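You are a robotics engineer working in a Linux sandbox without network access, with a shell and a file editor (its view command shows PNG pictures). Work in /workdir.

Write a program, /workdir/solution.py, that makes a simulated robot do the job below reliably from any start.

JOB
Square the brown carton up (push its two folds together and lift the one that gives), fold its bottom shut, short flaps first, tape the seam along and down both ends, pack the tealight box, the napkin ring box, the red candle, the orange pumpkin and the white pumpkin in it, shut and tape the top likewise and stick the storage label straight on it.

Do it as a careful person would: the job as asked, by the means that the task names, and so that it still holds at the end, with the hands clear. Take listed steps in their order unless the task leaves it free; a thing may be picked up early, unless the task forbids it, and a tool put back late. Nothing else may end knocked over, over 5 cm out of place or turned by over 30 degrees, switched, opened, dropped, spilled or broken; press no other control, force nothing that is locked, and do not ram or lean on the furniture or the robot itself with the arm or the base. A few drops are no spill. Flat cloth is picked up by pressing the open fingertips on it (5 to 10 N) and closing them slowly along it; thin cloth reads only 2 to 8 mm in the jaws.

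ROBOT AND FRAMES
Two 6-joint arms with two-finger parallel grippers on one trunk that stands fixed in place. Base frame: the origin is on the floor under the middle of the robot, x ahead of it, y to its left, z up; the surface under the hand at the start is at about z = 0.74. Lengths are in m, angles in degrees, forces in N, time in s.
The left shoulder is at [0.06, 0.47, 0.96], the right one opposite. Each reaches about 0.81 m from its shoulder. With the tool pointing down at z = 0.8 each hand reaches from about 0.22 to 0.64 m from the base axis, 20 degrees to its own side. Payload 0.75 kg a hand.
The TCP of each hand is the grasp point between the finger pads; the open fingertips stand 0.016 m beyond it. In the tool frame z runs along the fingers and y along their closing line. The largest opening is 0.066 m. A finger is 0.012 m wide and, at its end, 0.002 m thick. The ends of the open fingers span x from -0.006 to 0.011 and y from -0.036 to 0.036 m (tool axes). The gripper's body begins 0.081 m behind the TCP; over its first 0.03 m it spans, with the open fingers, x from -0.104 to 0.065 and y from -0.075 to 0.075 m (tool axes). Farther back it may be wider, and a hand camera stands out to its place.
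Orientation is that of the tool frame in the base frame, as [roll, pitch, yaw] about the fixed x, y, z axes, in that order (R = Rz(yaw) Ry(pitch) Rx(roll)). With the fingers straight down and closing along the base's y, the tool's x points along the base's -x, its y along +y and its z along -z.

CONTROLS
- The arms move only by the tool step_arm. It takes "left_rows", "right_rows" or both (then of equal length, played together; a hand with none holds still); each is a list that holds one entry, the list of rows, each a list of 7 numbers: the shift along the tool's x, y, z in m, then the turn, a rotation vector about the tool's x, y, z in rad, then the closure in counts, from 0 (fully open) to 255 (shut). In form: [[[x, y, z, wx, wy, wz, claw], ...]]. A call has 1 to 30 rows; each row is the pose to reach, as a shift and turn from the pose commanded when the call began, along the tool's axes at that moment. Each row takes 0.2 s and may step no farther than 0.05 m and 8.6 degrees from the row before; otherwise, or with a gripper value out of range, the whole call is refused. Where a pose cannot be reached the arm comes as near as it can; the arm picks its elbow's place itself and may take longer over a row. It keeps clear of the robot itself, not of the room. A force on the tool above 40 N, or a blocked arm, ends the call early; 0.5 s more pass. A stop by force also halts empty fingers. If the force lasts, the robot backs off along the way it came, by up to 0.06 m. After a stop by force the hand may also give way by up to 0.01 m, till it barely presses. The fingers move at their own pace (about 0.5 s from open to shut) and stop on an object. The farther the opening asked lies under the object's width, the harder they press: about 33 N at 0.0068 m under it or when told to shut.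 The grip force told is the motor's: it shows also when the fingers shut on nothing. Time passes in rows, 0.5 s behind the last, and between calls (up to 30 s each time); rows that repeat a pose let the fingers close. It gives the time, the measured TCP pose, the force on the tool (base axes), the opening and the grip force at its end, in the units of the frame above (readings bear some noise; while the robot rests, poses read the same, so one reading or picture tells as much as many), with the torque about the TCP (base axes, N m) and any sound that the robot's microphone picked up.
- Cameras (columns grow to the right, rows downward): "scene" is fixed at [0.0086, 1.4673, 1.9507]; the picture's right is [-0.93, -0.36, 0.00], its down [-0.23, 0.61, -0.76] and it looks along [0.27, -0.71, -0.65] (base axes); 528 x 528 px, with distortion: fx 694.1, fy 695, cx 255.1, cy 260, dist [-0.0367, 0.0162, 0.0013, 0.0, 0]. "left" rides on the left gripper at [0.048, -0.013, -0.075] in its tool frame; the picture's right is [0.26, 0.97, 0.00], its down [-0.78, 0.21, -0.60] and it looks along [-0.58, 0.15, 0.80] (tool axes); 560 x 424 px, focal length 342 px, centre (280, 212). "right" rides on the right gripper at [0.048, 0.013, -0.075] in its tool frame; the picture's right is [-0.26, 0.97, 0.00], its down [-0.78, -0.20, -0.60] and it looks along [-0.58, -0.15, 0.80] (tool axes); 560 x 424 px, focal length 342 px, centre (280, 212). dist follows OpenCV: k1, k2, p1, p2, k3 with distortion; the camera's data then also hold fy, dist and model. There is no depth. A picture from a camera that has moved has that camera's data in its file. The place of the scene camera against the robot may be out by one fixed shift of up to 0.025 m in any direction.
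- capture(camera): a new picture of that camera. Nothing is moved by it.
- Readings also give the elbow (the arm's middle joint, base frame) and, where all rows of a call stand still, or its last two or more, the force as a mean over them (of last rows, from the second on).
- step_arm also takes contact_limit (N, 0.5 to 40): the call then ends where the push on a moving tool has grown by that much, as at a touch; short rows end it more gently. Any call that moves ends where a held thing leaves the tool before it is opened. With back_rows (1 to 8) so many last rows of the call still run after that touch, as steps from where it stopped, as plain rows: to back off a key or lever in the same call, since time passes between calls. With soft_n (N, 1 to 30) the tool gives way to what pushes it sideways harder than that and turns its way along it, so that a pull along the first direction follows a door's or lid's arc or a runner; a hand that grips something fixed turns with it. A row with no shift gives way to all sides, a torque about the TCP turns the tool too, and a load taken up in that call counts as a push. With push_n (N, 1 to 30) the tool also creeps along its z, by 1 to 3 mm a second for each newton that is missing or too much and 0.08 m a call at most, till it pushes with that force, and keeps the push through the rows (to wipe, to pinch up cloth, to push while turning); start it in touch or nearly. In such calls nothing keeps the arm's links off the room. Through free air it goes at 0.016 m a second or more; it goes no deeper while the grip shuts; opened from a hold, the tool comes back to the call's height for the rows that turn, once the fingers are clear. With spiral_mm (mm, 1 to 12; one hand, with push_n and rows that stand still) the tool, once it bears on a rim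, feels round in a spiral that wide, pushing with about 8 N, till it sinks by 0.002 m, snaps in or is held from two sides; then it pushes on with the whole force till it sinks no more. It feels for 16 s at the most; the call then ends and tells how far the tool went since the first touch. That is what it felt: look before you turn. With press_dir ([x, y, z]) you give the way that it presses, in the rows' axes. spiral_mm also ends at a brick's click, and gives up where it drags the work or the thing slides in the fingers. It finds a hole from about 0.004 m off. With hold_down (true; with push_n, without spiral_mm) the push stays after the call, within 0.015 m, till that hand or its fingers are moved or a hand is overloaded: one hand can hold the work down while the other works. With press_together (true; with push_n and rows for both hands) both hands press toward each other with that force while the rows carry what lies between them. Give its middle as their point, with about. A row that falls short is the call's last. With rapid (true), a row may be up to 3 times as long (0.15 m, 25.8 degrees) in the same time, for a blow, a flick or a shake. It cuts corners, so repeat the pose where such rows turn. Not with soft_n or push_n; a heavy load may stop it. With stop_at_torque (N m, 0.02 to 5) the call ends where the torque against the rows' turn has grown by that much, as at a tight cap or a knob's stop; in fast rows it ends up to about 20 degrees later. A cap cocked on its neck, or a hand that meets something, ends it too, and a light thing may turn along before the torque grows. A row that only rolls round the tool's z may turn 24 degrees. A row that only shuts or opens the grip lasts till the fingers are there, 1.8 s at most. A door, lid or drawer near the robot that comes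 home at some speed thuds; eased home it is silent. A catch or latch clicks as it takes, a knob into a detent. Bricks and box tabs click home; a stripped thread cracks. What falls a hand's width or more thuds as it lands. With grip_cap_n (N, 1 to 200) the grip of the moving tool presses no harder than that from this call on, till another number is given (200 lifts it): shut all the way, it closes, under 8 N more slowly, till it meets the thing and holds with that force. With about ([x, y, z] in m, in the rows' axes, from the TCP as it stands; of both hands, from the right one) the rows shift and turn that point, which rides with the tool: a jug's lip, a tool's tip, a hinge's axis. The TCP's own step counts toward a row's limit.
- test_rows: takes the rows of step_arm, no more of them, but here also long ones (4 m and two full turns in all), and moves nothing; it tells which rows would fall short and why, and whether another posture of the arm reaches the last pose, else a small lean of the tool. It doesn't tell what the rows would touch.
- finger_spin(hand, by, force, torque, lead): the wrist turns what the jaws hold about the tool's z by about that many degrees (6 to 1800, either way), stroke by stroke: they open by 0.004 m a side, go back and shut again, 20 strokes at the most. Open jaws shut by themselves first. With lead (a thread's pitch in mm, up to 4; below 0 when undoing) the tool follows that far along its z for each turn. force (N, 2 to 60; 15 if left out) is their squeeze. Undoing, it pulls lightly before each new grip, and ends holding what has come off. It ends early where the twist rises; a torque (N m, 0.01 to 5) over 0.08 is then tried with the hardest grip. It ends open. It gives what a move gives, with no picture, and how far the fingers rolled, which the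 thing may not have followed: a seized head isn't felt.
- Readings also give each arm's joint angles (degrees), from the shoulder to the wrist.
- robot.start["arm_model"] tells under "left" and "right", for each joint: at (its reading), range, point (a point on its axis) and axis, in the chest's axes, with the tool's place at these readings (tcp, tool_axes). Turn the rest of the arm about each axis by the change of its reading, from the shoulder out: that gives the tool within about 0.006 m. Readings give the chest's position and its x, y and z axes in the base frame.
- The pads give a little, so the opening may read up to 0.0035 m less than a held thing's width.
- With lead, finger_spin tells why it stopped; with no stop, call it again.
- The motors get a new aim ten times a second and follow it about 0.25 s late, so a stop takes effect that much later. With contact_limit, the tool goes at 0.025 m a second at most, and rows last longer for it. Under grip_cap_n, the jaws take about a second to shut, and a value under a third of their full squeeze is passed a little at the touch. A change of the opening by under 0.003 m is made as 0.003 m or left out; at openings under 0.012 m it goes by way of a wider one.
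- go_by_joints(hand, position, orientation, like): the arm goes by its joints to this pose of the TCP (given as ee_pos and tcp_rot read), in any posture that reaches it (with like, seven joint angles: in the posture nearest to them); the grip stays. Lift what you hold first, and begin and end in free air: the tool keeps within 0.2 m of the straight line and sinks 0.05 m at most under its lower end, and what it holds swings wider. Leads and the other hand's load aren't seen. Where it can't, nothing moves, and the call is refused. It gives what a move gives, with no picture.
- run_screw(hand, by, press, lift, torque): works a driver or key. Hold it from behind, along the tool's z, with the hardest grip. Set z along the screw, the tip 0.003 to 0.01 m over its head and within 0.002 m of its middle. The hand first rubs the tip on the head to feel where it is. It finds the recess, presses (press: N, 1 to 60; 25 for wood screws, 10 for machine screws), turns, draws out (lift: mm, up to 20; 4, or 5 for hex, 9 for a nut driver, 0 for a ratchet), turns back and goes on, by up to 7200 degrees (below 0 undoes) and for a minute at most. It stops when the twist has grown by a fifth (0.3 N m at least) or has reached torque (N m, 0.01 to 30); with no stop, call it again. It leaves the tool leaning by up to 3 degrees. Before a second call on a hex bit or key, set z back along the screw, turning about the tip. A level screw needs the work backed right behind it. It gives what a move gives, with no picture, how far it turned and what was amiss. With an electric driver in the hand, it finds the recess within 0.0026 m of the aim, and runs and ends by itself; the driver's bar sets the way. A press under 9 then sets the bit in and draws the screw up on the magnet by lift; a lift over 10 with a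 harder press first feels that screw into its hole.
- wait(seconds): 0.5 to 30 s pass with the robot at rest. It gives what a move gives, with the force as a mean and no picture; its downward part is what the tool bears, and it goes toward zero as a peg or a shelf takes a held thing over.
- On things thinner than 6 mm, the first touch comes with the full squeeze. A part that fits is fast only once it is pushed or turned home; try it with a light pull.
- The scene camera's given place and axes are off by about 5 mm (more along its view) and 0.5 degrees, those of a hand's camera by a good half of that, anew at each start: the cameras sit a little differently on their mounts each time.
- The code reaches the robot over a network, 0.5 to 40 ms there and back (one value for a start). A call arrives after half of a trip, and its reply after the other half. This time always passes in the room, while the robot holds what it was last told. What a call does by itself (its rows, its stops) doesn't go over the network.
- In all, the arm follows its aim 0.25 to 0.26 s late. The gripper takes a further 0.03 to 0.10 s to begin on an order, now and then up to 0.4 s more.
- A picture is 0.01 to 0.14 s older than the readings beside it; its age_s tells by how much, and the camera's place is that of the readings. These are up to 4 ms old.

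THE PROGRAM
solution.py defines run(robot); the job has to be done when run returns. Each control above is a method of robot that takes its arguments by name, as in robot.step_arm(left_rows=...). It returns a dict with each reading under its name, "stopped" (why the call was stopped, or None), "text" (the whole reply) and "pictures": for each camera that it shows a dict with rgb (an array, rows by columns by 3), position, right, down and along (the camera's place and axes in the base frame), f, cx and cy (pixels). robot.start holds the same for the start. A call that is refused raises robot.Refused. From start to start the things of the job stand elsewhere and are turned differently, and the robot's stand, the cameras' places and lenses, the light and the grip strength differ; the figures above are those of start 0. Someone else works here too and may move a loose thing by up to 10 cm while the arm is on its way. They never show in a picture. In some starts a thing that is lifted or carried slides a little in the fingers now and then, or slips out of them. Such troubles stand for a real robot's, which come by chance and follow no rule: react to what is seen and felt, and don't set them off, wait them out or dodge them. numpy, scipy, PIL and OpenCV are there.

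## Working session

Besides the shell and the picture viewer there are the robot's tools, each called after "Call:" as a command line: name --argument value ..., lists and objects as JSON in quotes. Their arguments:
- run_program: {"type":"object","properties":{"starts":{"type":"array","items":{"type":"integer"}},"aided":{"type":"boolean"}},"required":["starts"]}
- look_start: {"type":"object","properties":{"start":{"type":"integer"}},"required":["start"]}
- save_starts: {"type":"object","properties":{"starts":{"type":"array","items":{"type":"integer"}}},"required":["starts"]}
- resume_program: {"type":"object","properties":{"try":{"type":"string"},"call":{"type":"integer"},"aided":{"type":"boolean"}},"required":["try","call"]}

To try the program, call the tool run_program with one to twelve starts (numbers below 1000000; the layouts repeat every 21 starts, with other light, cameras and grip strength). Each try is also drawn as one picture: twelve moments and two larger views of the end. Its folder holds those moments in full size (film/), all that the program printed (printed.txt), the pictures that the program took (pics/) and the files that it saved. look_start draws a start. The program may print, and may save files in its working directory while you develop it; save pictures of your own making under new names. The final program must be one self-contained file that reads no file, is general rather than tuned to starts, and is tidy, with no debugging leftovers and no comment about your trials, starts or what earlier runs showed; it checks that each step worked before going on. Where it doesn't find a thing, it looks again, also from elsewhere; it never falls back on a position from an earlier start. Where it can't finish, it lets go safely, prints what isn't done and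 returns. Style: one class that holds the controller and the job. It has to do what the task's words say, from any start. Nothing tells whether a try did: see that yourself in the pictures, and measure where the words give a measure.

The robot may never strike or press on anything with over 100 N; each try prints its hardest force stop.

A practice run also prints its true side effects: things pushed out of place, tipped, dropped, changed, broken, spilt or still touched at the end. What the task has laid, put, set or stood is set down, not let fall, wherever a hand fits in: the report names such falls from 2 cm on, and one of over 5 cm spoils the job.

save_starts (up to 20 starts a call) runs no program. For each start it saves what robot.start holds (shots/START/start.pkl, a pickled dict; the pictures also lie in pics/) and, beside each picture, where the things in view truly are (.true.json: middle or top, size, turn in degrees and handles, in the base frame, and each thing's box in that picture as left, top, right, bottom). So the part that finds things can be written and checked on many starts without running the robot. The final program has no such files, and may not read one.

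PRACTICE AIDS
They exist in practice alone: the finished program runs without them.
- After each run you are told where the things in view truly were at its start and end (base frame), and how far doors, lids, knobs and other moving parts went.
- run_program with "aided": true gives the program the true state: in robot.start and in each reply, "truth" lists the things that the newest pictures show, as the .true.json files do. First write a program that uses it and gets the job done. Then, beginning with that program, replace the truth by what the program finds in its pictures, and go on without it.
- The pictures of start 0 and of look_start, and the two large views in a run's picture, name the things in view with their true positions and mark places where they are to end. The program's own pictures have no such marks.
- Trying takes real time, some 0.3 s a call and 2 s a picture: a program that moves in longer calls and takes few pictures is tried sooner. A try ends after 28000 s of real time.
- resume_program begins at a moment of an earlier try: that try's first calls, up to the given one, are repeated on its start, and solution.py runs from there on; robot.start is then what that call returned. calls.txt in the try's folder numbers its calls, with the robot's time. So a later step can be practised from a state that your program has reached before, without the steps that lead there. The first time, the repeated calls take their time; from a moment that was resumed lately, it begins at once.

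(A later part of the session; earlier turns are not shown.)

```bash
cd /workdir && cat src/15_plan.py src/40_carton.py
```

```text
    # ---------------------------------------------------------------- planning moves

    def room(self, *without):
        """Solids of the furniture, the loose things and the carton, but for those named."""
        solids = [] if "table" in without else [block(np.eye(4), [0, -1, 0], [1.2, 1, TABLE])]
        solids += self.fixtures
        for name, frame in self.things.items():
            if name not in without:
                solids += thing_solids(name, frame)
        return solids + ([] if "carton" in without or not self.carton else carton_solids(self.carton))

    def margin(self, hand, q, solids, width=0.066):
        """How far an arm, its hand and what it holds keep from solids in a posture."""
        arm = self.arms[hand]
        joints, tool = arm_chain(hand, q + arm.offsets)[0], self.tool_at(hand, q)
        points = [apply(tool, HAND_POINTS), apply(tool, finger_points(width))]
        if arm.holds:
            points += [apply(frame, block_points(-half[[0, -2, -1]], half[[0, -2, -1]], 0.025))
                       for frame, half in thing_solids(arm.holds, tool @ arm.grip)]
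        return min(clearance(np.vstack(points), solids), clearance(np.linspace(joints[2], joints[3], 12), solids, 0.09) - 0.04)

    def route(self, hand, target):
        """Postures by way of which an arm gets to a target posture clear of everything."""
        start = self.arms[hand].goal
        behind = block(pose([0.69, 0.1, TABLE], turn(Y, 38)), [0, -0.45, 0.12], [0.2, 0.45, 0.45])
        groups = [self.room(), self.arm_solids(OTHER[hand]), [behind]]
        needs = [min(0.03, self.margin(hand, start, solids), self.margin(hand, target, solids)) - 0.004 for solids in groups]
        for tried in range(400):
            pulls = self.dice.uniform(0, min(1.0, 0.15 + tried / 30), (2, 1)) * [self.dice.uniform(), 1, 1, 0, 0, 0]
            ends = np.array([start, target])
            vias = ends + pulls * (np.radians([5, -25, 80, 0, 0, 0]) - ends) + self.dice.normal(0, min(0.6, tried / 100), (2, 6))
            route = [*vias, target] if tried else [target]
            steps = stages([start, *route], 0.4)
            if all(in_range(q, 0.01) and q[2] > 0.25 for q in route) and all(
                    self.margin(hand, q, solids) > need for q in self.dice.permutation(steps) for solids, need in zip(groups, needs)):
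                return route
        raise Unfinished(f"the {hand} arm finds no free way")

    def travel(self, hand, q):
        self.swing(**{hand: self.route(hand, q)})

    def follow(self, hand, q, path):
        """Postures along a path of poses, beginning with q at the first; None if the arm cannot follow."""
        try:
            return self.track({hand: q}, {hand: path}, 0.15, 50, 0.03)[hand]
        except Unfinished:
            return None

    def best(self, hand, path_of, options, solids, width=0.066, enough=0.015):
        """The option whose path a hand can follow with most room, the earlier ones being preferred.

        Gives the option, the posture to begin in and the room; None if there is no path to follow.
        """
        best, top = None, -np.inf
        for rank, option in enumerate(options):
            liking = -0.005 * rank / len(options)
            if top > enough + liking - 1e-4:
                break
            path = path_of(*option)
            if not all(self.postures(hand, tool) for tool in path):
                continue
            for q in self.postures(hand, path[0]):
                chain = self.follow(hand, q, path)
                if chain:
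                    room = min(self.margin(hand, step, solids, width) for step in chain)
                    straight = max(0, 0.3 - min(abs(step[4]) for step in chain))
                    merit = min(room, enough) + liking - straight / 40 - 1e-6 * np.abs(q - self.arms[hand].goal).sum()
                    if merit > top:
                        best, top = SimpleNamespace(option=option, path=path, posture=q, room=room), merit
        return best

    def plan(self, hand, path_of, options=((),), solids=(), width=0.066):
        """Like best, where the job cannot go on without a path."""
        found = self.best(hand, path_of, options, solids, width)
        if found is None or found.room < -0.012:
            raise Unfinished(f"the {hand} hand has no {'room' if found else 'reach'} for its {path_of.__name__}")
        self.say("plan", hand, path_of.__name__, found.option, round(found.room * 1e3))
        return found

    def begin(self, hand, path_of, options=((),), solids=(), width=0.066):
        """Plan a path and bring the hand to its beginning."""
        found = self.plan(hand, path_of, options, solids, width)
        self.travel(hand, found.posture)
        return found

    def rest(self, *hands):
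        for hand in hands:
            self.travel(hand, np.radians(REST))

    def aim_camera(self, hand, target, bearing=0, slope=55, distance=0.35):
        """Bring a hand's camera to face a target, from a bearing beside the way to its shoulder."""
        arm = self.arms[hand]
        home = unit((SHOULDER[hand] - target) * [1, 1, 0])
        solids = self.room() + self.arm_solids(OTHER[hand])
        choices = []
        for aside, lower, farther, roll in itertools.product((0, -20, 20, -40, 40), (0, -12, 12), (0, 0.06), range(0, 360, 45)):
            way = turn(Z, bearing + aside) @ turn(np.cross(home, Z), slope - lower) @ home
            tool = pose(target + (distance + farther) * way, aim(-way, home) @ turn(Z, roll)) @ inverse(arm.mount)
            choices += [(np.abs(q - arm.goal).sum() + abs(aside) / 8 + abs(lower) / 6 + 30 * farther, q)
                        for q in self.postures(hand, tool, 0.1)]
        for _, q in sorted(choices, key=lambda choice: choice[0]):
            if self.margin(hand, q, solids) > 0.035:
                return self.travel(hand, q)
        raise Unfinished(f"the {hand} camera cannot be brought to face {np.round(target, 2)}")

    def view_of(self, hand, target, *where):
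        self.aim_camera(hand, target, *where)
        self.pause(0.5)
        return self.look(hand)

    # ---------------------------------------------------------------- the carton

    def see_carton(self, hands=HANDS, **doubts):
        """Look at the carton from two sides and bring its state up to date."""
        middle = self.carton.frame[:3, 3]
        for bearings in ((-35, 25), (25, -25)):
            views = [self.view_of(hand, middle + 0.02 * Z, bearing, 50, 0.37) for hand, bearing in zip(hands, bearings)]
            carton, quality = self.fit_carton(views, self.carton, **doubts)
            if quality < GOOD_FIT:
                for dx, dy in itertools.product(np.linspace(-0.1, 0.1, 6), repeat=2):
                    moved = carton_at(pose([dx, dy, 0]) @ self.carton.frame, self.carton.skew, self.carton.upper, self.carton.lower)
                    carton, quality = max((carton, quality), self.fit_carton(views, moved, **{**doubts, "shift": 0.015, "yaw": 8}),
                                          key=lambda fit: fit[1])
            carton, quality = self.fit_carton(views, carton, **{**doubts, "shift": 0.003, "yaw": 1})
            self.report_carton(carton, quality, views)
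            if quality > FAIR_FIT:
                self.carton = carton
                return views
        raise Unfinished("the carton is not as it should be")

    def floor(self):
        """Frame on the table under the lower wall of the lying carton."""
        return self.carton.frame @ inverse(lying_carton(np.eye(4), self.carton.skew + 90).frame)

    @staticmethod
    def at_fold(floor, hand, point, lean=0):
        """Pose of a hand at a fold.

        The left bears on it with both fingertips; the right with one, while the other lies on top and sets its height.
        """
        rotation = turn(X, -24 - lean) @ aim(-Z, X) if hand == "left" else turn(X, 12 + lean) @ aim(-Z, Y)
        return floor @ at_tip(point, rotation, FOLD_TIP[hand])

    def plan_folds(self, floor):
        """Where along its folds the hands have most room to take the flat carton: that place, and their plans."""
        def reach_down(hand, along):
            return [self.at_fold(floor, hand, [along, FOLD[hand] - SIDE[hand] * 0.011, height]) for height in (0.1, 0)]

        found = []
        for along in (0, 0.02, -0.02, 0.04, -0.04):
            plans = {hand: self.best(hand, reach_down, [(hand, along * share)], self.room("table", "carton"), FOLD_JAWS[hand])
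                     for hand, share in zip(HANDS, (0.4, 1))}
            if all(plans.values()):
                found.append((min(0.008, *[plan.room for plan in plans.values()]) - abs(along) / 20, plans))
        return max(found, key=lambda entry: entry[0], default=(-1, None))

    def make_room(self):
        """Slide the flat carton a little if there is no room for the fingers beside its folds."""
        floor = self.floor()
        if self.plan_folds(floor)[0] > 0.001:
            return
        outline = block_points([-0.142, FOLD["right"], 0.01], [0.142, FOLD["left"], 0.01], 0.02)
        best = (-np.inf, None)
        for dx, dy, yaw in itertools.product((0, -0.03, 0.03), np.arange(-0.06, 0.061, 0.02), (0, -12, 12)):
            moved = floor @ pose([dx, dy - 0.085, 0], turn(Z, yaw)) @ pose([0, 0.085, 0])
            effort = (np.hypot(dx, dy) + abs(yaw) / 300) / 25
            if (0.008 - effort > best[0] and apply(moved, -0.085 * Y)[0] > self.table_edge + 0.1
                    and clearance(apply(moved, outline), self.room("table", "carton")) > 0.004):
                best = max(best, (self.plan_folds(moved)[0] - effort, moved), key=lambda entry: entry[0])
        if best[0] < self.plan_folds(floor)[0]:
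            return

        def slide(hand, lean):
            spot = np.array([0, -0.085 - 0.14 * SIDE[hand], 0.012])
            jaws = unit(np.cross(apply(inverse(floor), SHOULDER[hand]) - spot, Z))
            touch = at_tip(spot, turn(jaws, -lean) @ aim(-Z, jaws))
            return [pose(0.06 * Z) @ floor @ touch, floor @ touch, best[1] @ touch, pose(0.06 * Z) @ best[1] @ touch]

        paths = {hand: self.begin(hand, slide, [(hand, lean) for lean in (25, 40, 55)], self.room("table", "carton")).path
                 for hand in HANDS}
        for stage, force in ((1, 0), (1, 5), (2, 5), (2, 0), (3, 0)):
            self.move(0.04, pushes={hand: -force * Z for hand in HANDS}, **{hand: paths[hand][stage] for hand in HANDS})
        self.carton = lying_carton(best[1], 2)
        self.see_carton(skew=0, flaps=0)

    def square_up(self):
        """Push the folds together, lift the right one and bend the walls past square, so that they stay so."""
        self.see_carton(flaps=0)
        self.make_room()
        floor = self.floor()
        plans = self.plan_folds(floor)[1]
        if not plans:
            raise Unfinished("the carton's folds are out of reach")
        level = {hand: 0.0 for hand in HANDS}
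        inward = np.clip(floor[1, 3] - 0.02, 0, 0.11)

        def place(hand, y, z, lean=0):
            return self.at_fold(floor, hand, [plans[hand].option[1], y, level[hand] + z], lean)

        def beside(out, *heights):
            return {hand: place(hand, FOLD[hand] - SIDE[hand] * out, z) for hand, z in zip(HANDS, heights)}

        def squeeze(force):
            return {hand: SIDE[hand] * force * floor[:3, 1] for hand in HANDS}

        def bend(force, *stations):
            paths = {hand: [] for hand in HANDS}
            for opening, tilt, corner in stations:
                corner -= np.interp(opening + tilt, [42, 90], [0, inward])
                left = corner * Y + turn(X, tilt) @ [0, 0.24, 0] + Z * min(0.005, tilt / 1000 - 0.003)
                right = corner * Y - turn(X, tilt - opening) @ [0, 0.171, 0] + 0.001 * Z
                paths["left"].append(place("left", *left[1:], tilt / 3))
                paths["right"].append(place("right", *right[1:], min(opening / 6, 7) + tilt * 0.95))
            self.move(0.05, pushes=squeeze(force), **paths)
            off = np.linalg.norm(left - right) - np.linalg.norm((self.tip("left") - self.tip("right")) @ floor[:3, 1:3])
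            self.st(f"bend {off * 1e3:.0f}")
            if force > 2 and abs(off) > 0.014:
                raise Unfinished("the carton's fold " + ("slips from the fingers" if off > 0 else "does not give"))

        for hand in HANDS:
            self.arms[hand].point, self.arms[hand].claw = FOLD_TIP[hand], closure(FOLD_JAWS[hand])
            self.travel(hand, plans[hand].posture)
        self.move(0.08, exact=True, **beside(0.011, 0.017, 0.02))
        self.feel(-Z, 0.04, *HANDS)
        level = {hand: self.tip(hand)[2] - floor[2, 3] for hand in HANDS}
        self.say("level", level); self.st("felt")
        self.move(0.02, **beside(0.011, 0.002, 0.003))
        self.move(0.02, **beside(0.0, 0.002, 0.003))
        self.move(0.01, pushes=squeeze(4), **beside(0.0, -0.003, 0.003))
        self.st("pinch")
        for force, opening in ((4, 9), (8, 9), (12, 9), (12, 13), (9, 20), (6, 30), (4, 42)):
            bend(force, *[(opening, 0, -0.12)] * 2)
        bend(3, (55, 0, -0.12), (62, 10, -0.118), (70, 25, -0.11), (80, 32, -0.1))
        bend(3, (90, 40, -0.09), (105, 48, -0.07), (120, 54, -0.05), (132, 59, -0.034))
        self.pause(7)
        bend(1.5, (125, 50, -0.05), (115, 40, -0.07), (105, 25, -0.09))
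        bend(0.5, (97, 10, -0.1), (88, 8, -0.1))
        self.move(0.05, pushes=squeeze(0), left=self.shifted("left", floor[:3, :3] @ [0, 0.05, 0.07]),
                  right=self.shifted("right", floor[:3, :3] @ [0, -0.08, 0.02]))
        self.claw(1, right=OPEN)
        self.carton = lying_carton(floor @ pose((0.01 - inward) * Y), 88)
        self.see_carton(skew=8, flaps=0)
        if abs(self.carton.skew) > 25:
            raise Unfinished("the carton does not stay square")

    def work_place(self):
        """Where on the table the standing carton is clear of things and within both hands' reach."""
        outline = block_points([-0.09, -0.125, 0.03], [0.09, 0.125, 0.03], 0.02)
        solids = self.room("table", "carton")

        def cost(place):
            x, y, yaw = place
            frame = pose([x, y, TABLE], turn(Z, yaw))
            beyond = [np.linalg.norm(apply(frame, wrist) - SHOULDER[hand]) - 0.575 for hand, wrist in FAR_WRISTS]
            beyond += [1.5 * (0.045 - clearance(apply(frame, outline), solids)), max(self.table_edge + 0.125, 0.35) - x]
            return (np.maximum(beyond, 0) ** 2).sum() + 1e-6 * (yaw - 30) ** 2 + 1e-3 * ((x - 0.38) ** 2 + (y + 0.02) ** 2)

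        x, y, yaw = min(itertools.product(np.arange(0.32, 0.48, 0.01), np.arange(-0.12, 0.14, 0.01), range(20, 55, 5)), key=cost)
        self.say("work place", x, y, yaw, np.sqrt(cost((x, y, yaw))))
        return pose([x, y, TABLE], turn(Z, yaw))

    def tip_carton(self, height, angle, grips):
        """Clamp the carton by its end walls and set it down at the work place, turned about its seam to an angle.

        height is that of its middle then; grips lists the places on the walls, as x and z, to choose from.
        The fingertips meet the walls nearly end on, for only their pads grip card.
        """
        start, end = self.carton.frame, self.work_place() @ pose(height * Z, turn(Y, angle))
        lifted, over = [pose((TABLE + 0.195 - frame[2, 3]) * Z) @ frame for frame in (start, end)]
        frames = [start, lifted, blend(lifted, over, 0.5), over, pose(0.012 * Z) @ end, pose(-0.001 * Z) @ end]

        def clamp(hand, grip, lean, roll):
            wall = inverse(start) @ wall_frame(self.carton, 2 + int(SIDE[hand]))
            out = wall[:3, 0]
            jaws = turn(out, roll) @ unit(np.cross(out, start[2, :3]))
            touch = at_tip(apply(wall, [CARD / 2, SIDE[hand] * grip[0], grip[1]]), turn(jaws, lean) @ aim(-out, jaws))
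            return [start @ touch @ pose(-0.025 * Z), *[frame @ touch for frame in frames], end @ touch @ pose(-0.025 * Z)]

        def choices(hand, grip):
            rolls = [roll for roll in range(-90, 91, 15)
                     if abs(grip[1]) + 0.033 * abs((turn(Y, roll) @ start[2, :3])[0]) < CREASE[1] - 0.01]
            return hand, clamp, list(itertools.product([hand], [grip], (9, -5), rolls)), self.room("carton")

        def room(grip):
            plans = [self.best(*choices(hand, grip)) for hand in HANDS]
            return min(0.008, *[plan.room if plan else -1 for plan in plans])

        def squeeze(frame, force):
            return {hand: SIDE[hand] * force * frame[:3, 1] for hand in HANDS}

        grip, paths = max(grips, key=room), {}
        for hand in HANDS:
            self.arms[hand].point, self.arms[hand].claw = TIP * Z, OPEN
            paths[hand] = self.begin(*choices(hand, grip)).path
        self.settle(*HANDS)
        self.move(0.04, **{hand: paths[hand][1] for hand in HANDS})
        self.press(**squeeze(start, 5.5))
        for stage, frame in enumerate(frames[1:], 2):
            self.st("carry")
            if abs(np.linalg.norm(self.tip("left") - self.tip("right")) - 2 * HALF[1] - CARD) > 0.015:
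                raise Unfinished("the carton is not between the hands")
            self.move(0.06, 30, pushes=squeeze(frame, 5.5), **{hand: paths[hand][stage] for hand in HANDS})
        self.carton.frame = end
        self.press(**squeeze(end, 0))
        self.move(0.05, **{hand: paths[hand][-1] for hand in HANDS})
        self.st("down")

    def stand_up(self):
        """Stand the lying carton at the work place with its bottom up."""
        self.tip_carton(CREASE[0] + FLAP, 0, [(0.02, 0), (0.035, 0)])

    def turn_over(self):
        """Lay the carton on its side, and from there on its taped bottom."""
        self.see_carton(skew=1, flaps=0)
        self.tip_carton(HALF[0] + CARD / 2, 90, [(-0.02, 0), (-0.035, 0)])
        self.see_carton(skew=0, flaps=0)
        self.tip_carton(CREASE[0] + CARD / 2, 180, [(0.035, -0.03), (0.042, -0.035)])
        self.carton = carton_at(self.carton.frame @ pose(rotation=turn(Y, 180)), lower=(90, 90, 90, 90))

    def fold_short_flaps(self):
        """Fold both short flaps at once, well past level, so that they stay nearly shut."""
        self.see_carton(skew=6)
        square = carton_at(self.carton.frame @ pose(rotation=turn(Z, self.carton.skew / 2)))
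        first = self.carton.upper[1::2].min()
        angles = [first - 12, *np.linspace(first, 121, 7)]

        def flap(hand, angle):
            return flap_frame(square, 2 + int(SIDE[hand]), angle)

        def fold(hand, flattest):
            path = [at_tip(apply(flap(hand, angle), [np.interp(angle, [60, 110], [0.003, 0.0055]), 0, np.interp(angle, [60, 133], [0.06, 0.045])]),
                           flap(hand, 0)[:3, :3] @ turn(Y, np.interp(angle, [95 - flattest, 60, 90, 133], [flattest, 35, 30, 22])) @ aim(-Z, -Y))
                    for angle in angles]
            return [path[0] @ pose(-0.015 * Z), *path, pose(0.1 * Z) @ path[-1] @ pose(rotation=turn(Y, -15))]

        paths = {}
        for hand in HANDS:
            self.arms[hand].point, self.arms[hand].claw = TIP * Z, OPEN
            paths[hand] = self.begin(hand, fold, [(hand, 82), (hand, 76)]).path
        self.move(0.08, exact=True, **{hand: paths[hand][1] for hand in HANDS})
        for stage, angle in enumerate(angles[1:], 2):
            self.move(0.045, pushes={hand: -min((angle - first) / 9, 4) * flap(hand, angle)[:3, 0] for hand in HANDS},
                      **{hand: paths[hand][stage] for hand in HANDS})
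            self.st(f"short {angle:.0f}")
        self.pause(9)
        self.move(0.08, pushes={hand: 0 * Z for hand in HANDS}, **{hand: paths[hand][-1] for hand in HANDS})
        self.carton = carton_at(square.frame, 0, (0, 78, 0, 78), self.carton.lower)
        self.see_carton(flaps=(3, 10, 3, 10))
        if self.carton.upper[1::2].min() < 65:
            raise Unfinished("the short flaps do not stay down")

    def fold_long_flaps(self):
        """Hold the short flaps down with one hand and fold the long ones over them by pressing on their corners."""
        carton = self.carton

        def wedge(lean):
            return [carton.frame @ at_tip([x, 0, CREASE[1] + z], turn(X, lean) @ turn(Y, tilt) @ aim(-Z, Y))
                    for x, z, tilt in ((-0.03, 0.125, -35), (0.002, 0.06, -18), (0.002, 0.03, -12), (0.002, -0.015, -10))]

        def on_corner(hand, side, skew, angle, above=0.0):
            end, aside = -SIDE[hand], -0.002 * side
            corner = apply(inverse(carton.frame) @ flap_frame(carton, side, angle), FLAP * Z) + [aside, 0.118 * end, above + 0.002]
            return carton.frame @ at_tip(corner, turn(Z, skew) @ turn(X, 18 * end) @ aim(-end * Y, -end * Z), FINGER_BACK * [1, end, 1])

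        def press(hand, side, skew):
            first = carton.upper[side]
            path = [on_corner(hand, side, skew, *stage) for stage in ((first, 0.04), (first,), (60,), (89,), (70,), (55,), (55, 0.035))]
            return [*path, path[-1] @ pose(-0.07 * Z)]

        def prepare(hand, side):
            self.arms[hand].claw, self.arms[hand].point = 250, FINGER_BACK * [1, -SIDE[hand], 1]
            plans[hand] = self.begin(hand, press, [(hand, side, skew) for skew in (0, -15, 15, -30, 30)], self.room("carton"), 0)
            self.move(0.08, exact=True, **{hand: on_corner(*plans[hand].option, carton.upper[side], 0.008)})

        def fold(hand, *angles):
            side = plans[hand].option[1]
            for angle in [angle for angle in angles if angle > carton.upper[side] - 8]:
                short = (self.tool(hand) - self.goal(hand))[2, 3]
                force = np.clip(200 * short - self.arms[hand].push[2], 4, 9) + 3 * (angle > 85) if angle > 30 else 5
                self.move(0.035, pushes={hand: -force * Z}, **{hand: on_corner(*plans[hand].option, angle)})
                carton.upper[side] = angle
                self.st(f"long {angle} {force:.1f}")

        def leave(hand):
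            self.move(0.06, pushes={hand: 0 * Z}, **{hand: plans[hand].path[-4:-2]})
            self.move(**{hand: plans[hand].path[-2:]})

        leans, plans = [(lean,) for lean in (0, 4, -4)], {}
        second = "right" if self.best("right", wedge, leans, ()) else "left"
        first = OTHER[second]
        hold = self.begin(second, wedge, leans).path
        prepare(first, 0)
        self.move(0.08, exact=True, **{second: hold[1:3]})
        self.move(0.04, **{second: hold[3]})
        fold(first, 0, 15, 30, 45)
        self.move(0.08, **{second: hold[2::-1]})
        fold(first, 56, 67, 78, 89)
        prepare(second, 2)
        fold(second, 0, 15, 30, 36)
        leave(first)
        fold(second, 45, 56, 67, 78, 89)
        self.pause(14)
        leave(second)
        for arm in self.arms.values():
            arm.point, arm.claw = TIP * Z, OPEN
        carton.upper[:] = 52, 88, 52, 88
        self.see_carton(skew=1, flaps=(10, 2, 10, 2))
        if self.carton.upper[::2].min() < 35:
            raise Unfinished("the long flaps do not stay folded")
```

```bash
cd /workdir && cat src/35_things.py src/50_tape.py src/90_job.py; cat dev/sim.py dev/sim_stubs.py dev/go.py dev/s.sh dev/off.py dev/ed.py
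```

```text
    # ---------------------------------------------------------------- taking things

    def recognise(self, name, views, near=None):
        """Note where a thing lies, if the views show it clearly."""
        frame, match = self.spot(name, views, near)
        frame, quality = self.fit_thing(name, views, frame)
        self.report_thing(name, frame, match, quality)
        if match > LEAST_MATCH.get(name, 0.4) and quality > 0.25:
            self.things[name] = frame
            return True
        return False

    def locate(self, hand, name):
        """Look for a thing where it was last seen, then from other sides, then all over the table."""
        last = self.things.get(name)
        views = []
        for where in ((0, 62, 0.3), (35, 55, 0.38), (-35, 55, 0.38)) if last is not None else ():
            views.append(self.view_of(hand, apply(last, SHAPES[name][-1][1].mean(0)), *where))
            if self.recognise(name, views, last):
                return
        self.rest(OTHER[hand])
        views = [self.view_of(hand, np.array([x, -SIDE[hand] * y, TABLE]), 0, 62, 0.4)
                 for x, y in ((0.35, 0.45), (0.58, 0.42), (0.58, 0.15), (0.35, 0.15))]
        if not self.recognise(name, views):
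            raise Unfinished(f"the {name} is not to be seen")

    def come_to(self, hand, name, approach):
        """Find a thing and approach it, again if it has moved meanwhile; gives the plan that approach() made."""
        for _ in range(3):
            self.locate(hand, name)
            plan = approach()
            self.settle(hand)
            frame, quality = self.fit_thing(name, [self.look(hand)], self.things[name])
            self.report_thing(name, frame, 0, quality)
            if quality > 0.25 and gap(frame, self.things[name])[0] < 0.008:
                return plan
        raise Unfinished(f"the {name} does not stay where it is seen")

    def grasp(self, hand, name, force, widths):
        """Shut a hand on a thing, which has to be within these widths."""
        arm = self.arms[hand]
        self.claw(6, force, **{hand: SHUT})
        self.say("grasp", name, arm.width, self.reply[f"{hand}_finger_force"])
        if not widths[0] < arm.width < widths[1]:
            self.claw(**{hand: OPEN})
            raise Unfinished(f"the fingers miss the {name}")
        arm.holds, arm.grip = name, inverse(self.tool(hand)) @ self.things.pop(name)

    def release(self, hand, width=0.066):
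        """Open a hand, and note where what it held now lies."""
        arm = self.arms[hand]
        frame = self.tool(hand) @ arm.grip
        self.things[arm.holds] = pose([*frame[:2, 3], TABLE + REST_HEIGHT[arm.holds]], aim(Z, frame[:3, 1]))
        arm.holds, arm.load, arm.point = None, None, TIP * Z
        self.claw(3, 200, **{hand: closure(width)})

    # ---------------------------------------------------------------- taping

    @staticmethod
    def gun_lift(place, grip, last, first):
        """Tool poses that take the gun off the table, rolled on edge first so that its weight cannot twist it in the pads."""
        edge = pose([0, -0.04, -0.029])
        rolled = [place @ edge @ pose(rotation=turn(X, angle)) @ inverse(edge) @ grip for angle in np.linspace(first, last, 3)]
        return [*rolled, pose(0.16 * Z) @ rolled[-1]]

    def at_roller(self, y, z, lean):
        """Pose of the right hand from which the gun hangs with its roller at a place in the plane of the seam."""
        rotation = turn(X, -lean) @ np.column_stack([-Z, -Y, -X])
        return self.carton.frame @ at_tip([0, y, z], rotation, ROLLER) @ inverse(self.arms["right"].grip)

    def fetch_gun(self):
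        arm = self.arms["right"]

        def lift(*rolls):
            return self.gun_lift(place, GUN_GRIP, *rolls)

        def take(last, first):
            grip = self.things[GUN] @ pose(rotation=turn(X, first)) @ GUN_GRIP
            return [grip @ pose(-0.07 * Z), grip, *self.gun_lift(self.things[GUN], GUN_GRIP, last, first)[1:]]

        arm.claw, arm.point = OPEN, TIP * Z
        plan = self.come_to("right", GUN, lambda: self.begin("right", take, GUN_ROLLS, self.room(GUN)))
        self.move(0.06, exact=True, right=plan.path[1])
        place = self.things[GUN]
        if self.gun_place is None:
            self.gun_place = place
        self.grasp("right", GUN, 200, (0.017, 0.027))
        arm.grip = inverse(GUN_GRIP)
        arm.load, arm.point = (0.5, apply(arm.grip, [0.128, 0.01, 0])), apply(arm.grip, ROLLER)
        rolls = [(last, first) for last, first in GUN_ROLLS if last <= plan.option[0] and first == plan.option[1]]
        self.move(0.06, 30, right=self.plan("right", lift, rolls, self.room("table")).path[1:])
        self.report_gun()

    def return_gun(self):
        def lay(*rolls):
            return self.gun_lift(pose(0.001 * Z) @ self.gun_place, inverse(self.arms["right"].grip), *rolls)[::-1]

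        path = self.begin("right", lay, GUN_ROLLS, self.room("table")).path
        self.move(0.08, exact=True, right=blend(*path[:2], 0.9))
        self.move(0.04, 30, right=path[1:])
        self.release("right")
        self.move(right=path[-1] @ pose(-0.07 * Z))
        self.gun_place = None

    def measure_gun(self):
        """Show the gun to the left camera, to learn just how it hangs in the right hand."""
        arm = self.arms["right"]

        def show(y):
            return [self.at_roller(y, TABLE + 0.29 - self.carton.frame[2, 3], 0)]

        self.begin("right", show, [(-0.17,), (-0.12,)])
        frame = self.tool("right") @ arm.grip
        views = [self.view_of("left", apply(frame, 0.1 * X), bearing, 15, 0.33) for bearing in (-30, 10)]
        frame, quality = max((self.fit_thing(GUN, views, frame @ GUN_GRIP @ pose(rotation=turn(Y, twist)) @ inverse(GUN_GRIP),
                                             (0.006, 0.002, 0.005, 0.03, 0.07, 0.02)) for twist in (0, -12, 12)), key=lambda fit: fit[1])
        self.report_gun(frame, quality, views)
        if quality < 0.25:
            raise Unfinished("the tape gun does not hang as it should")
        arm.grip = inverse(self.tool("right")) @ frame
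        arm.point = apply(arm.grip, ROLLER)

    def tape_seam(self):
        """Lay the tape up one end, along the seam and down the other end, while the left hand holds the flaps shut."""
        arm = self.arms["right"]
        if not arm.holds:
            self.fetch_gun()
        self.measure_gun()
        self.see_carton(("left", "left"), skew=0.5, flaps=(5, 1, 5, 1))
        box = self.carton.frame
        top = CREASE[0] + CARD / 2
        over, beside = top + ROLLER_RADIUS, HALF[1] + CARD / 2 + ROLLER_RADIUS

        def roll(first, last):
            return [self.at_roller(*station) for station in (
                (-beside - 0.025, 0.03, 0), (-beside, 0.01, first), (-beside, over, first), (-0.1, over, 0), (0, over, 0), (0.11, over, 0),
                (beside + 0.005, top, last), (beside, 0.01, last))]

        def bear(x, y, bearing, lean):
            return [box @ at_tip([x, y, top + z], turn(Z, bearing) @ turn(Y, lean) @ aim(-Z, -Y)) for z in (0.072 if x == 0 else 0.03, 0.005)]

        def hold(path):
            self.move(exact=True, left=path[0])
            self.move(0.03, left=path[1])
            self.press(left=-10 * Z)
            self.st("hold")
            if abs(self.tip("left")[2] - box[2, 3] - top - 0.004) > 0.008:
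                raise Unfinished("the flaps do not close under the left hand")

        plan = self.begin("right", roll, list(itertools.product((-40, -25, -10), (60, 55, 50, 40, 30))), self.room("carton", "table"), 0.022)
        first, last = plan.option
        self.arms["left"].claw, self.arms["left"].point = OPEN, TIP * Z
        hold(self.begin("left", bear, [(0, 0.06, 90, lean) for lean in (40, 30, 50)]).path)
        self.set_roller(-beside, 0.03, 0, Y, 0.015, learn=True)
        laid = self.stamp_wall(-beside, np.linspace(0.01, top - 0.007, 5), first)
        self.stamp(-beside + 0.0035, over - 0.0035, first / 2, unit(Y - Z), (5,))
        self.set_roller(-0.115, over, 0, -Z, 0.012, learn=True)
        laid += self.roll_along((-0.115, over), (-0.01, over), 0, -7.5 * Z)
        swept = sum([self.arm_solids("right", q) for q in self.follow("right", arm.goal, plan.path[4:])[::3]], [])
        aside = self.plan("left", bear, list(itertools.product([0.06], (0.05, 0.08), (45, 30, 15), (50, 60))), swept, 0.03)
        self.move(0.06, pushes={"left": 0 * Z}, left=self.shifted("left", 0.025 * Z))
        self.arms["left"].claw = closure(0.03)
        hold(aside.path)
        laid += self.roll_along((0.008, over), (0.108, over), 0, -7.5 * Z)
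        self.stamp(0.115, over, 0, -Z, (7,))
        self.stamp(beside - 0.0035, over - 0.0035, last / 2, unit(-Y - Z), (5,))
        self.set_roller(beside, top - 0.001, last, -Y)
        laid += self.roll_along((beside, top - 0.001), (beside, 0.02), last, -5.5 * Y)
        self.say("laid", np.array(laid, int))
        self.move(0.04, 20, right=self.at_roller(beside, 0.02, min(last, 38)))
        self.report_gun()
        self.move(0.04, pushes={"right": 0 * Z}, right=self.at_roller(beside + 0.04, 0.03, last - 20))
        self.report_gun()
        self.move(0.06, pushes={"left": 0 * Z}, left=self.shifted("left", 0.05 * Z))
        self.carton.upper[:] = 90
        self.draw_in_gun()
        self.report_gun()
        if "snap" not in self.heard:
            raise Unfinished("the tape is not cut")

    def draw_in_gun(self):
        """Tuck the gun in with elbow and wrist, so that the shoulder can raise it."""
        self.rest("left")
        q = np.degrees(self.arms["right"].goal)
        self.swing(right=np.radians([[*q[:2], 20, *q[3:]], [*q[:2], 20, 85, -102, -150], [q[0], 15, 70, 85, -102, -120]]))

    def roller_miss(self, most):
        """How far the roller is from where it is meant to be, in the carton's axes."""
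        miss = (self.tip("right") - apply(self.goal("right"), self.arms["right"].point)) @ self.carton.frame[:3, :3]
        if np.linalg.norm(miss) > most:
            raise Unfinished("the roller runs off its way")
        return miss

    def set_roller(self, y, z, lean, way, clear=0.005, learn=False):
        """Lift the roller off and set it lightly on another place; the touch may also teach just where it is in the hand."""
        arm, way = self.arms["right"], self.carton.frame[:3, :3] @ way
        off = self.shifted("right", -0.005 * unit(arm.push)) if arm.push.any() else self.goal("right")
        self.move(0.05, pushes={"right": 0 * Z}, right=[off] * 2)
        self.move(0.05, exact=True, right=pose(-clear * way) @ self.at_roller(y, z, lean))
        self.move(0.02, pushes={"right": 2 * way}, right=self.at_roller(y, z, lean))
        if learn:
            self.press(right=(2.2 - 1.5 * way[2]) * way)
            beyond = self.carton.frame[:3, :3] @ self.roller_miss(0.02) @ way
            self.report_gun(tag="learn")
            arm.grip = inverse(self.tool("right")) @ pose((0.001 - beyond) * way) @ self.tool("right") @ arm.grip
            arm.point = apply(arm.grip, ROLLER)

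    def stamp(self, y, z, lean, way, forces):
        """Press the tape on at one place, no harder than it takes to hear it come off the roll."""
        self.heard = ""
        self.set_roller(y, z, lean, way)
        for force in forces:
            self.press(right=force * self.carton.frame[:3, :3] @ way)
            self.report_gun(tag=force)
            self.roller_miss(0.03)
            if "rip" in self.heard:
                return True
        return False

    def stamp_wall(self, y, heights, lean):
        """Press the tape on an end wall place by place, for rolling there would pry the gun from the pads."""
        laid = [False]
        for z in heights:
            laid.append(self.stamp(y, z, lean, -np.sign(y) * Y, (4.8,) if laid[-1] else (4.8, 5.6, 6.4)))
        return laid[1:]

    def roll_along(self, start, end, lean, push):
        """Roll from one place to another; tell for each stretch whether tape was heard coming off the roll."""
        laid, drag, way = [], 0.0, unit([0, *np.subtract(end, start)])
        for y, z in np.linspace(start, end, int(np.linalg.norm(np.subtract(end, start)) / 0.018) + 2):
            self.move(0.04, pushes={"right": self.carton.frame[:3, :3] @ (push + drag * way)}, right=[self.at_roller(y, z, lean)] * 2)
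            self.report_gun(tag=round(drag, 1))
            drag = np.clip(drag - 100 * self.roller_miss(0.025) @ way, 0, 3)
            laid.append("rip" in self.heard)
            self.heard = ""
        return laid

    # ---------------------------------------------------------------- the job

    def take_stock(self, views=None):
        """Calibrate the arms and find everything on the table."""
        views = views or self.survey()
        self.balance_colours(views)
        self.table_edge = self.find_table_edge(views)
        self.carton = self.fit_carton(views, lying_carton(self.spot_flat_carton(views), 2), 0.004, 1, 0, 0)[0]
        for name in (GUN, LABEL) + ITEMS:
            self.things[name] = self.fit_thing(name, views, self.spot(name, views)[0])[0]
        self.fixtures.append(block(self.things[LABEL], [-0.034, -0.061, -0.075], [0.086, 0.061, 0]))
"""kinematic run of job steps with ideal perception: sim.py [-v] layouts... ; STEPS env = comma list"""
import sys,os,io,contextlib,traceback; sys.path.insert(0,'/workdir/dev')
from views import *
class Fake:
    class Refused(Exception): pass
    def __init__(s): s.start=pickle.load(open('/workdir/shots/5/start.pkl','rb')); s.t=0; s.n=0
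    def rep(s):
        s.n+=1; d=dict(time=s.t,stopped=None,text='heard: rip snap')
        for k,a in s.J.arms.items():
            T=arm_chain(k,a.goal)[2]
            d.update({k+'_ee_pos':T[:3,3],k+'_tcp_rot':Rotation.from_matrix(T[:3,:3]).as_euler('xyz',degrees=True),k+'_joint angles':np.degrees(np.insert(a.goal,2,0)),k+'_width':max(0.066*(1-a.claw/255),getattr(s.J,'fake_width',0) if a.claw==255 else 0),k+'_force':np.zeros(3),k+'_finger_force':0})
        return d
    def step_arm(s,**k):
        for n,r in k.items():
            if n.endswith('_rows') and n!='back_rows':
                r=np.array(r[0]); P=[np.eye(4)]+[small_motion(x[:3],x[3:6]) for x in r]; m=len(r)
                g=np.array([gap(a,b) for a,b in zip(P,P[1:])]).max(0)
                assert g[0]<.15 and g[1]<25.8,g
        s.t+=0.2*m+.5; return s.rep()
    def wait(s,seconds): s.t+=seconds; return s.rep()
    def go_by_joints(s,**k): return s.rep()
class Sim(CartonPacker):
    def __init__(s,L):
        R=Fake(); R.J=s; super().__init__(R); s.worst={}
        for h in HANDS: s.jump(h,np.radians(SURVEY[0]))
        s.table_edge=L['edge']; s.carton=lying_carton(L['flat'],2); s.things={k:L[k] for k in SHAPES}
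        s.fixtures.append(block(s.things[LABEL], [-0.034, -0.061, -0.075], [0.086, 0.061, 0])); s.gun_home=L[GUN]
    def say(s,*a):
        print(*[round(float(x),3) if isinstance(x,(float,np.floating)) else x for x in a])
        if a[0]=='plan' and a[4]<4: s.worst[a[2]]=min(a[4],s.worst.get(a[2],99))
        if a[0]=='work place': s.worst['wp']='%.2f,%.2f,%d'%a[1:4]
    def st(s,*a): pass
    def see_carton(s,hands=HANDS,**k):
        for h,b in zip(hands,(-35,25)): s.aim_camera(h,s.carton.frame[:3,3]+.02*Z,b,50,.37)
        return []
    def look(s,h): return None
    def play(s,tracks,*a,**k):
        super().play(tracks,*a,**k)
        m=s.margin('left',s.arms['left'].goal,s.arm_solids('right'),s.arms['left'].width)
        if m<.004: print('ARMS',round(m*1e3)); s.worst['arms_'+s.step]=min(round(m*1e3),s.worst.get('arms_'+s.step,99))
exec(open('/workdir/dev/sim_stubs.py').read())
def layout(n):
    f=f'/workdir/dev/cal/layout{n}.pkl'
    if not os.path.exists(f):
        J,V,T=cal([r for r in RUNS if r.endswith(f'start{n}')][0]); L={k:true_frame(T,k) for k in list(SHAPES)+['flat']}; L[GUN]=L[GUN]@pose(-.006*X); L['edge']=J.find_table_edge(V); pickle.dump(L,open(f,'wb'))
    return pickle.load(open(f,'rb'))
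def one(n):
    out=io.StringIO(); t=time.time(); J=Sim(layout(n)); res='ok'
    with contextlib.redirect_stdout(out):
        try:
            for J.step in os.environ.get('STEPS',ALL).split(';'): print('##',J.step); eval('J.'+J.step+('' if '(' in J.step else '()'))
        except Unfinished as e: res=f'FAIL {J.step}: {e}'; traceback.print_exc(-3,file=out)
    return (out.getvalue() if '-v' in sys.argv else '')+f'{n} {res} t={J.robot.t:.0f} calls={J.robot.n} cpu={time.time()-t:.0f} {J.worst}'
if __name__=='__main__':
    from multiprocessing import Pool
    for r in Pool(2).imap(one,[int(a) for a in sys.argv[1:] if a[0]!='-'] or [int(r.split('start')[1]) for r in RUNS]): print(r)
ALL='square_up;stand_up;fold_short_flaps;fold_long_flaps;tape_seam;return_gun;turn_over;fold_short_flaps;fold_long_flaps;tape_seam;return_gun'
def feel(s,way,most,*hands): s.move(**{h:s.shifted(h,way*most*.4) for h in hands})
Sim.feel=feel
Sim.report_thing=Sim.report_gun=lambda *a,**k:0
Sim.spot=lambda s,name,views,near=None,*a:(near,2)
Sim.fit_thing=lambda s,name,views,frame,*a:(frame,.6)
def grasp(s,hand,name,force,widths): s.fake_width=np.mean(widths); CartonPacker.grasp(s,hand,name,force,widths)
Sim.grasp=grasp
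"""go.py STATE step step ...  -> writes solution.py"""
import sys,build; build.write()
st=sys.argv[1]; steps=sys.argv[2:]
open('/workdir/solution.py','w').write(f'''import sys; sys.path.insert(0,'/workdir/dev')
from h import *
def run(robot):
    J=Dev(robot{'' if st=='-' else ','+repr(st)})
    for s in {steps!r}:
        exec(s if '.' in s else 'J.'+s+('' if '(' in s else '()'))
        if '.' not in s: J.mark(s.split('(')[0]+('2' if os.path.exists(s.split('(')[0]+'.pkl') else ''))
''')
#!/bin/bash
# s.sh 'regex of plan names' [layouts]   (env STEPS)
p=$1; shift
OMP_NUM_THREADS=1 python3 /workdir/dev/sim.py -v "$@" 2>&1| grep -E "^plan \w+ ($p)| ok |FAIL|ARMS|Error|job.py.*line.*ZZZ" | tr '\n' ';' | sed 's/plan //g; s/right //g; s/left //g; s/np.float64//g; s/, /,/g; s/};/}\n/g'
"""offline copy of a checkpoint, on the kinematic fake robot"""
import sys; sys.path.insert(0,'/workdir/dev')
from sim import *
def state(name,fit=None):
    J=Sim(layout(5)); R=J.robot; d=pickle.load(open('/workdir/runs/'+name+'.pkl','rb')); d.pop('_n'); J.T=d.pop('_T')
    for h in HANDS:
        for k,v in J.arms[h].__dict__.items(): d['arms'][h].__dict__.setdefault(k,v)
    J.__dict__.update(d); J.step='x'
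    if fit: J.carton=pickle.load(open('/workdir/runs/'+fit+'.fit','rb'))[1]
    return J
def sub(f,a,b):
    f='/workdir/'+(f if '/' in f else 'src/'+[n for n in __import__('os').listdir('/workdir/src') if n.startswith(f)][0])
    s=open(f).read(); assert s.count(a)==1,(f,a,s.count(a)); open(f,'w').write(s.replace(a,b))
def between(f,a,b,new):
    """replace from the start of a up to (not including) b; b None = end"""
    f='/workdir/'+(f if '/' in f else 'src/'+[n for n in __import__('os').listdir('/workdir/src') if n.startswith(f)][0])
    s=open(f).read(); assert s.count(a)==1,(f,a,s.count(a)); i=s.index(a); j=s.index(b,i+1) if b else len(s); open(f,'w').write(s[:i]+new+s[j:])
```

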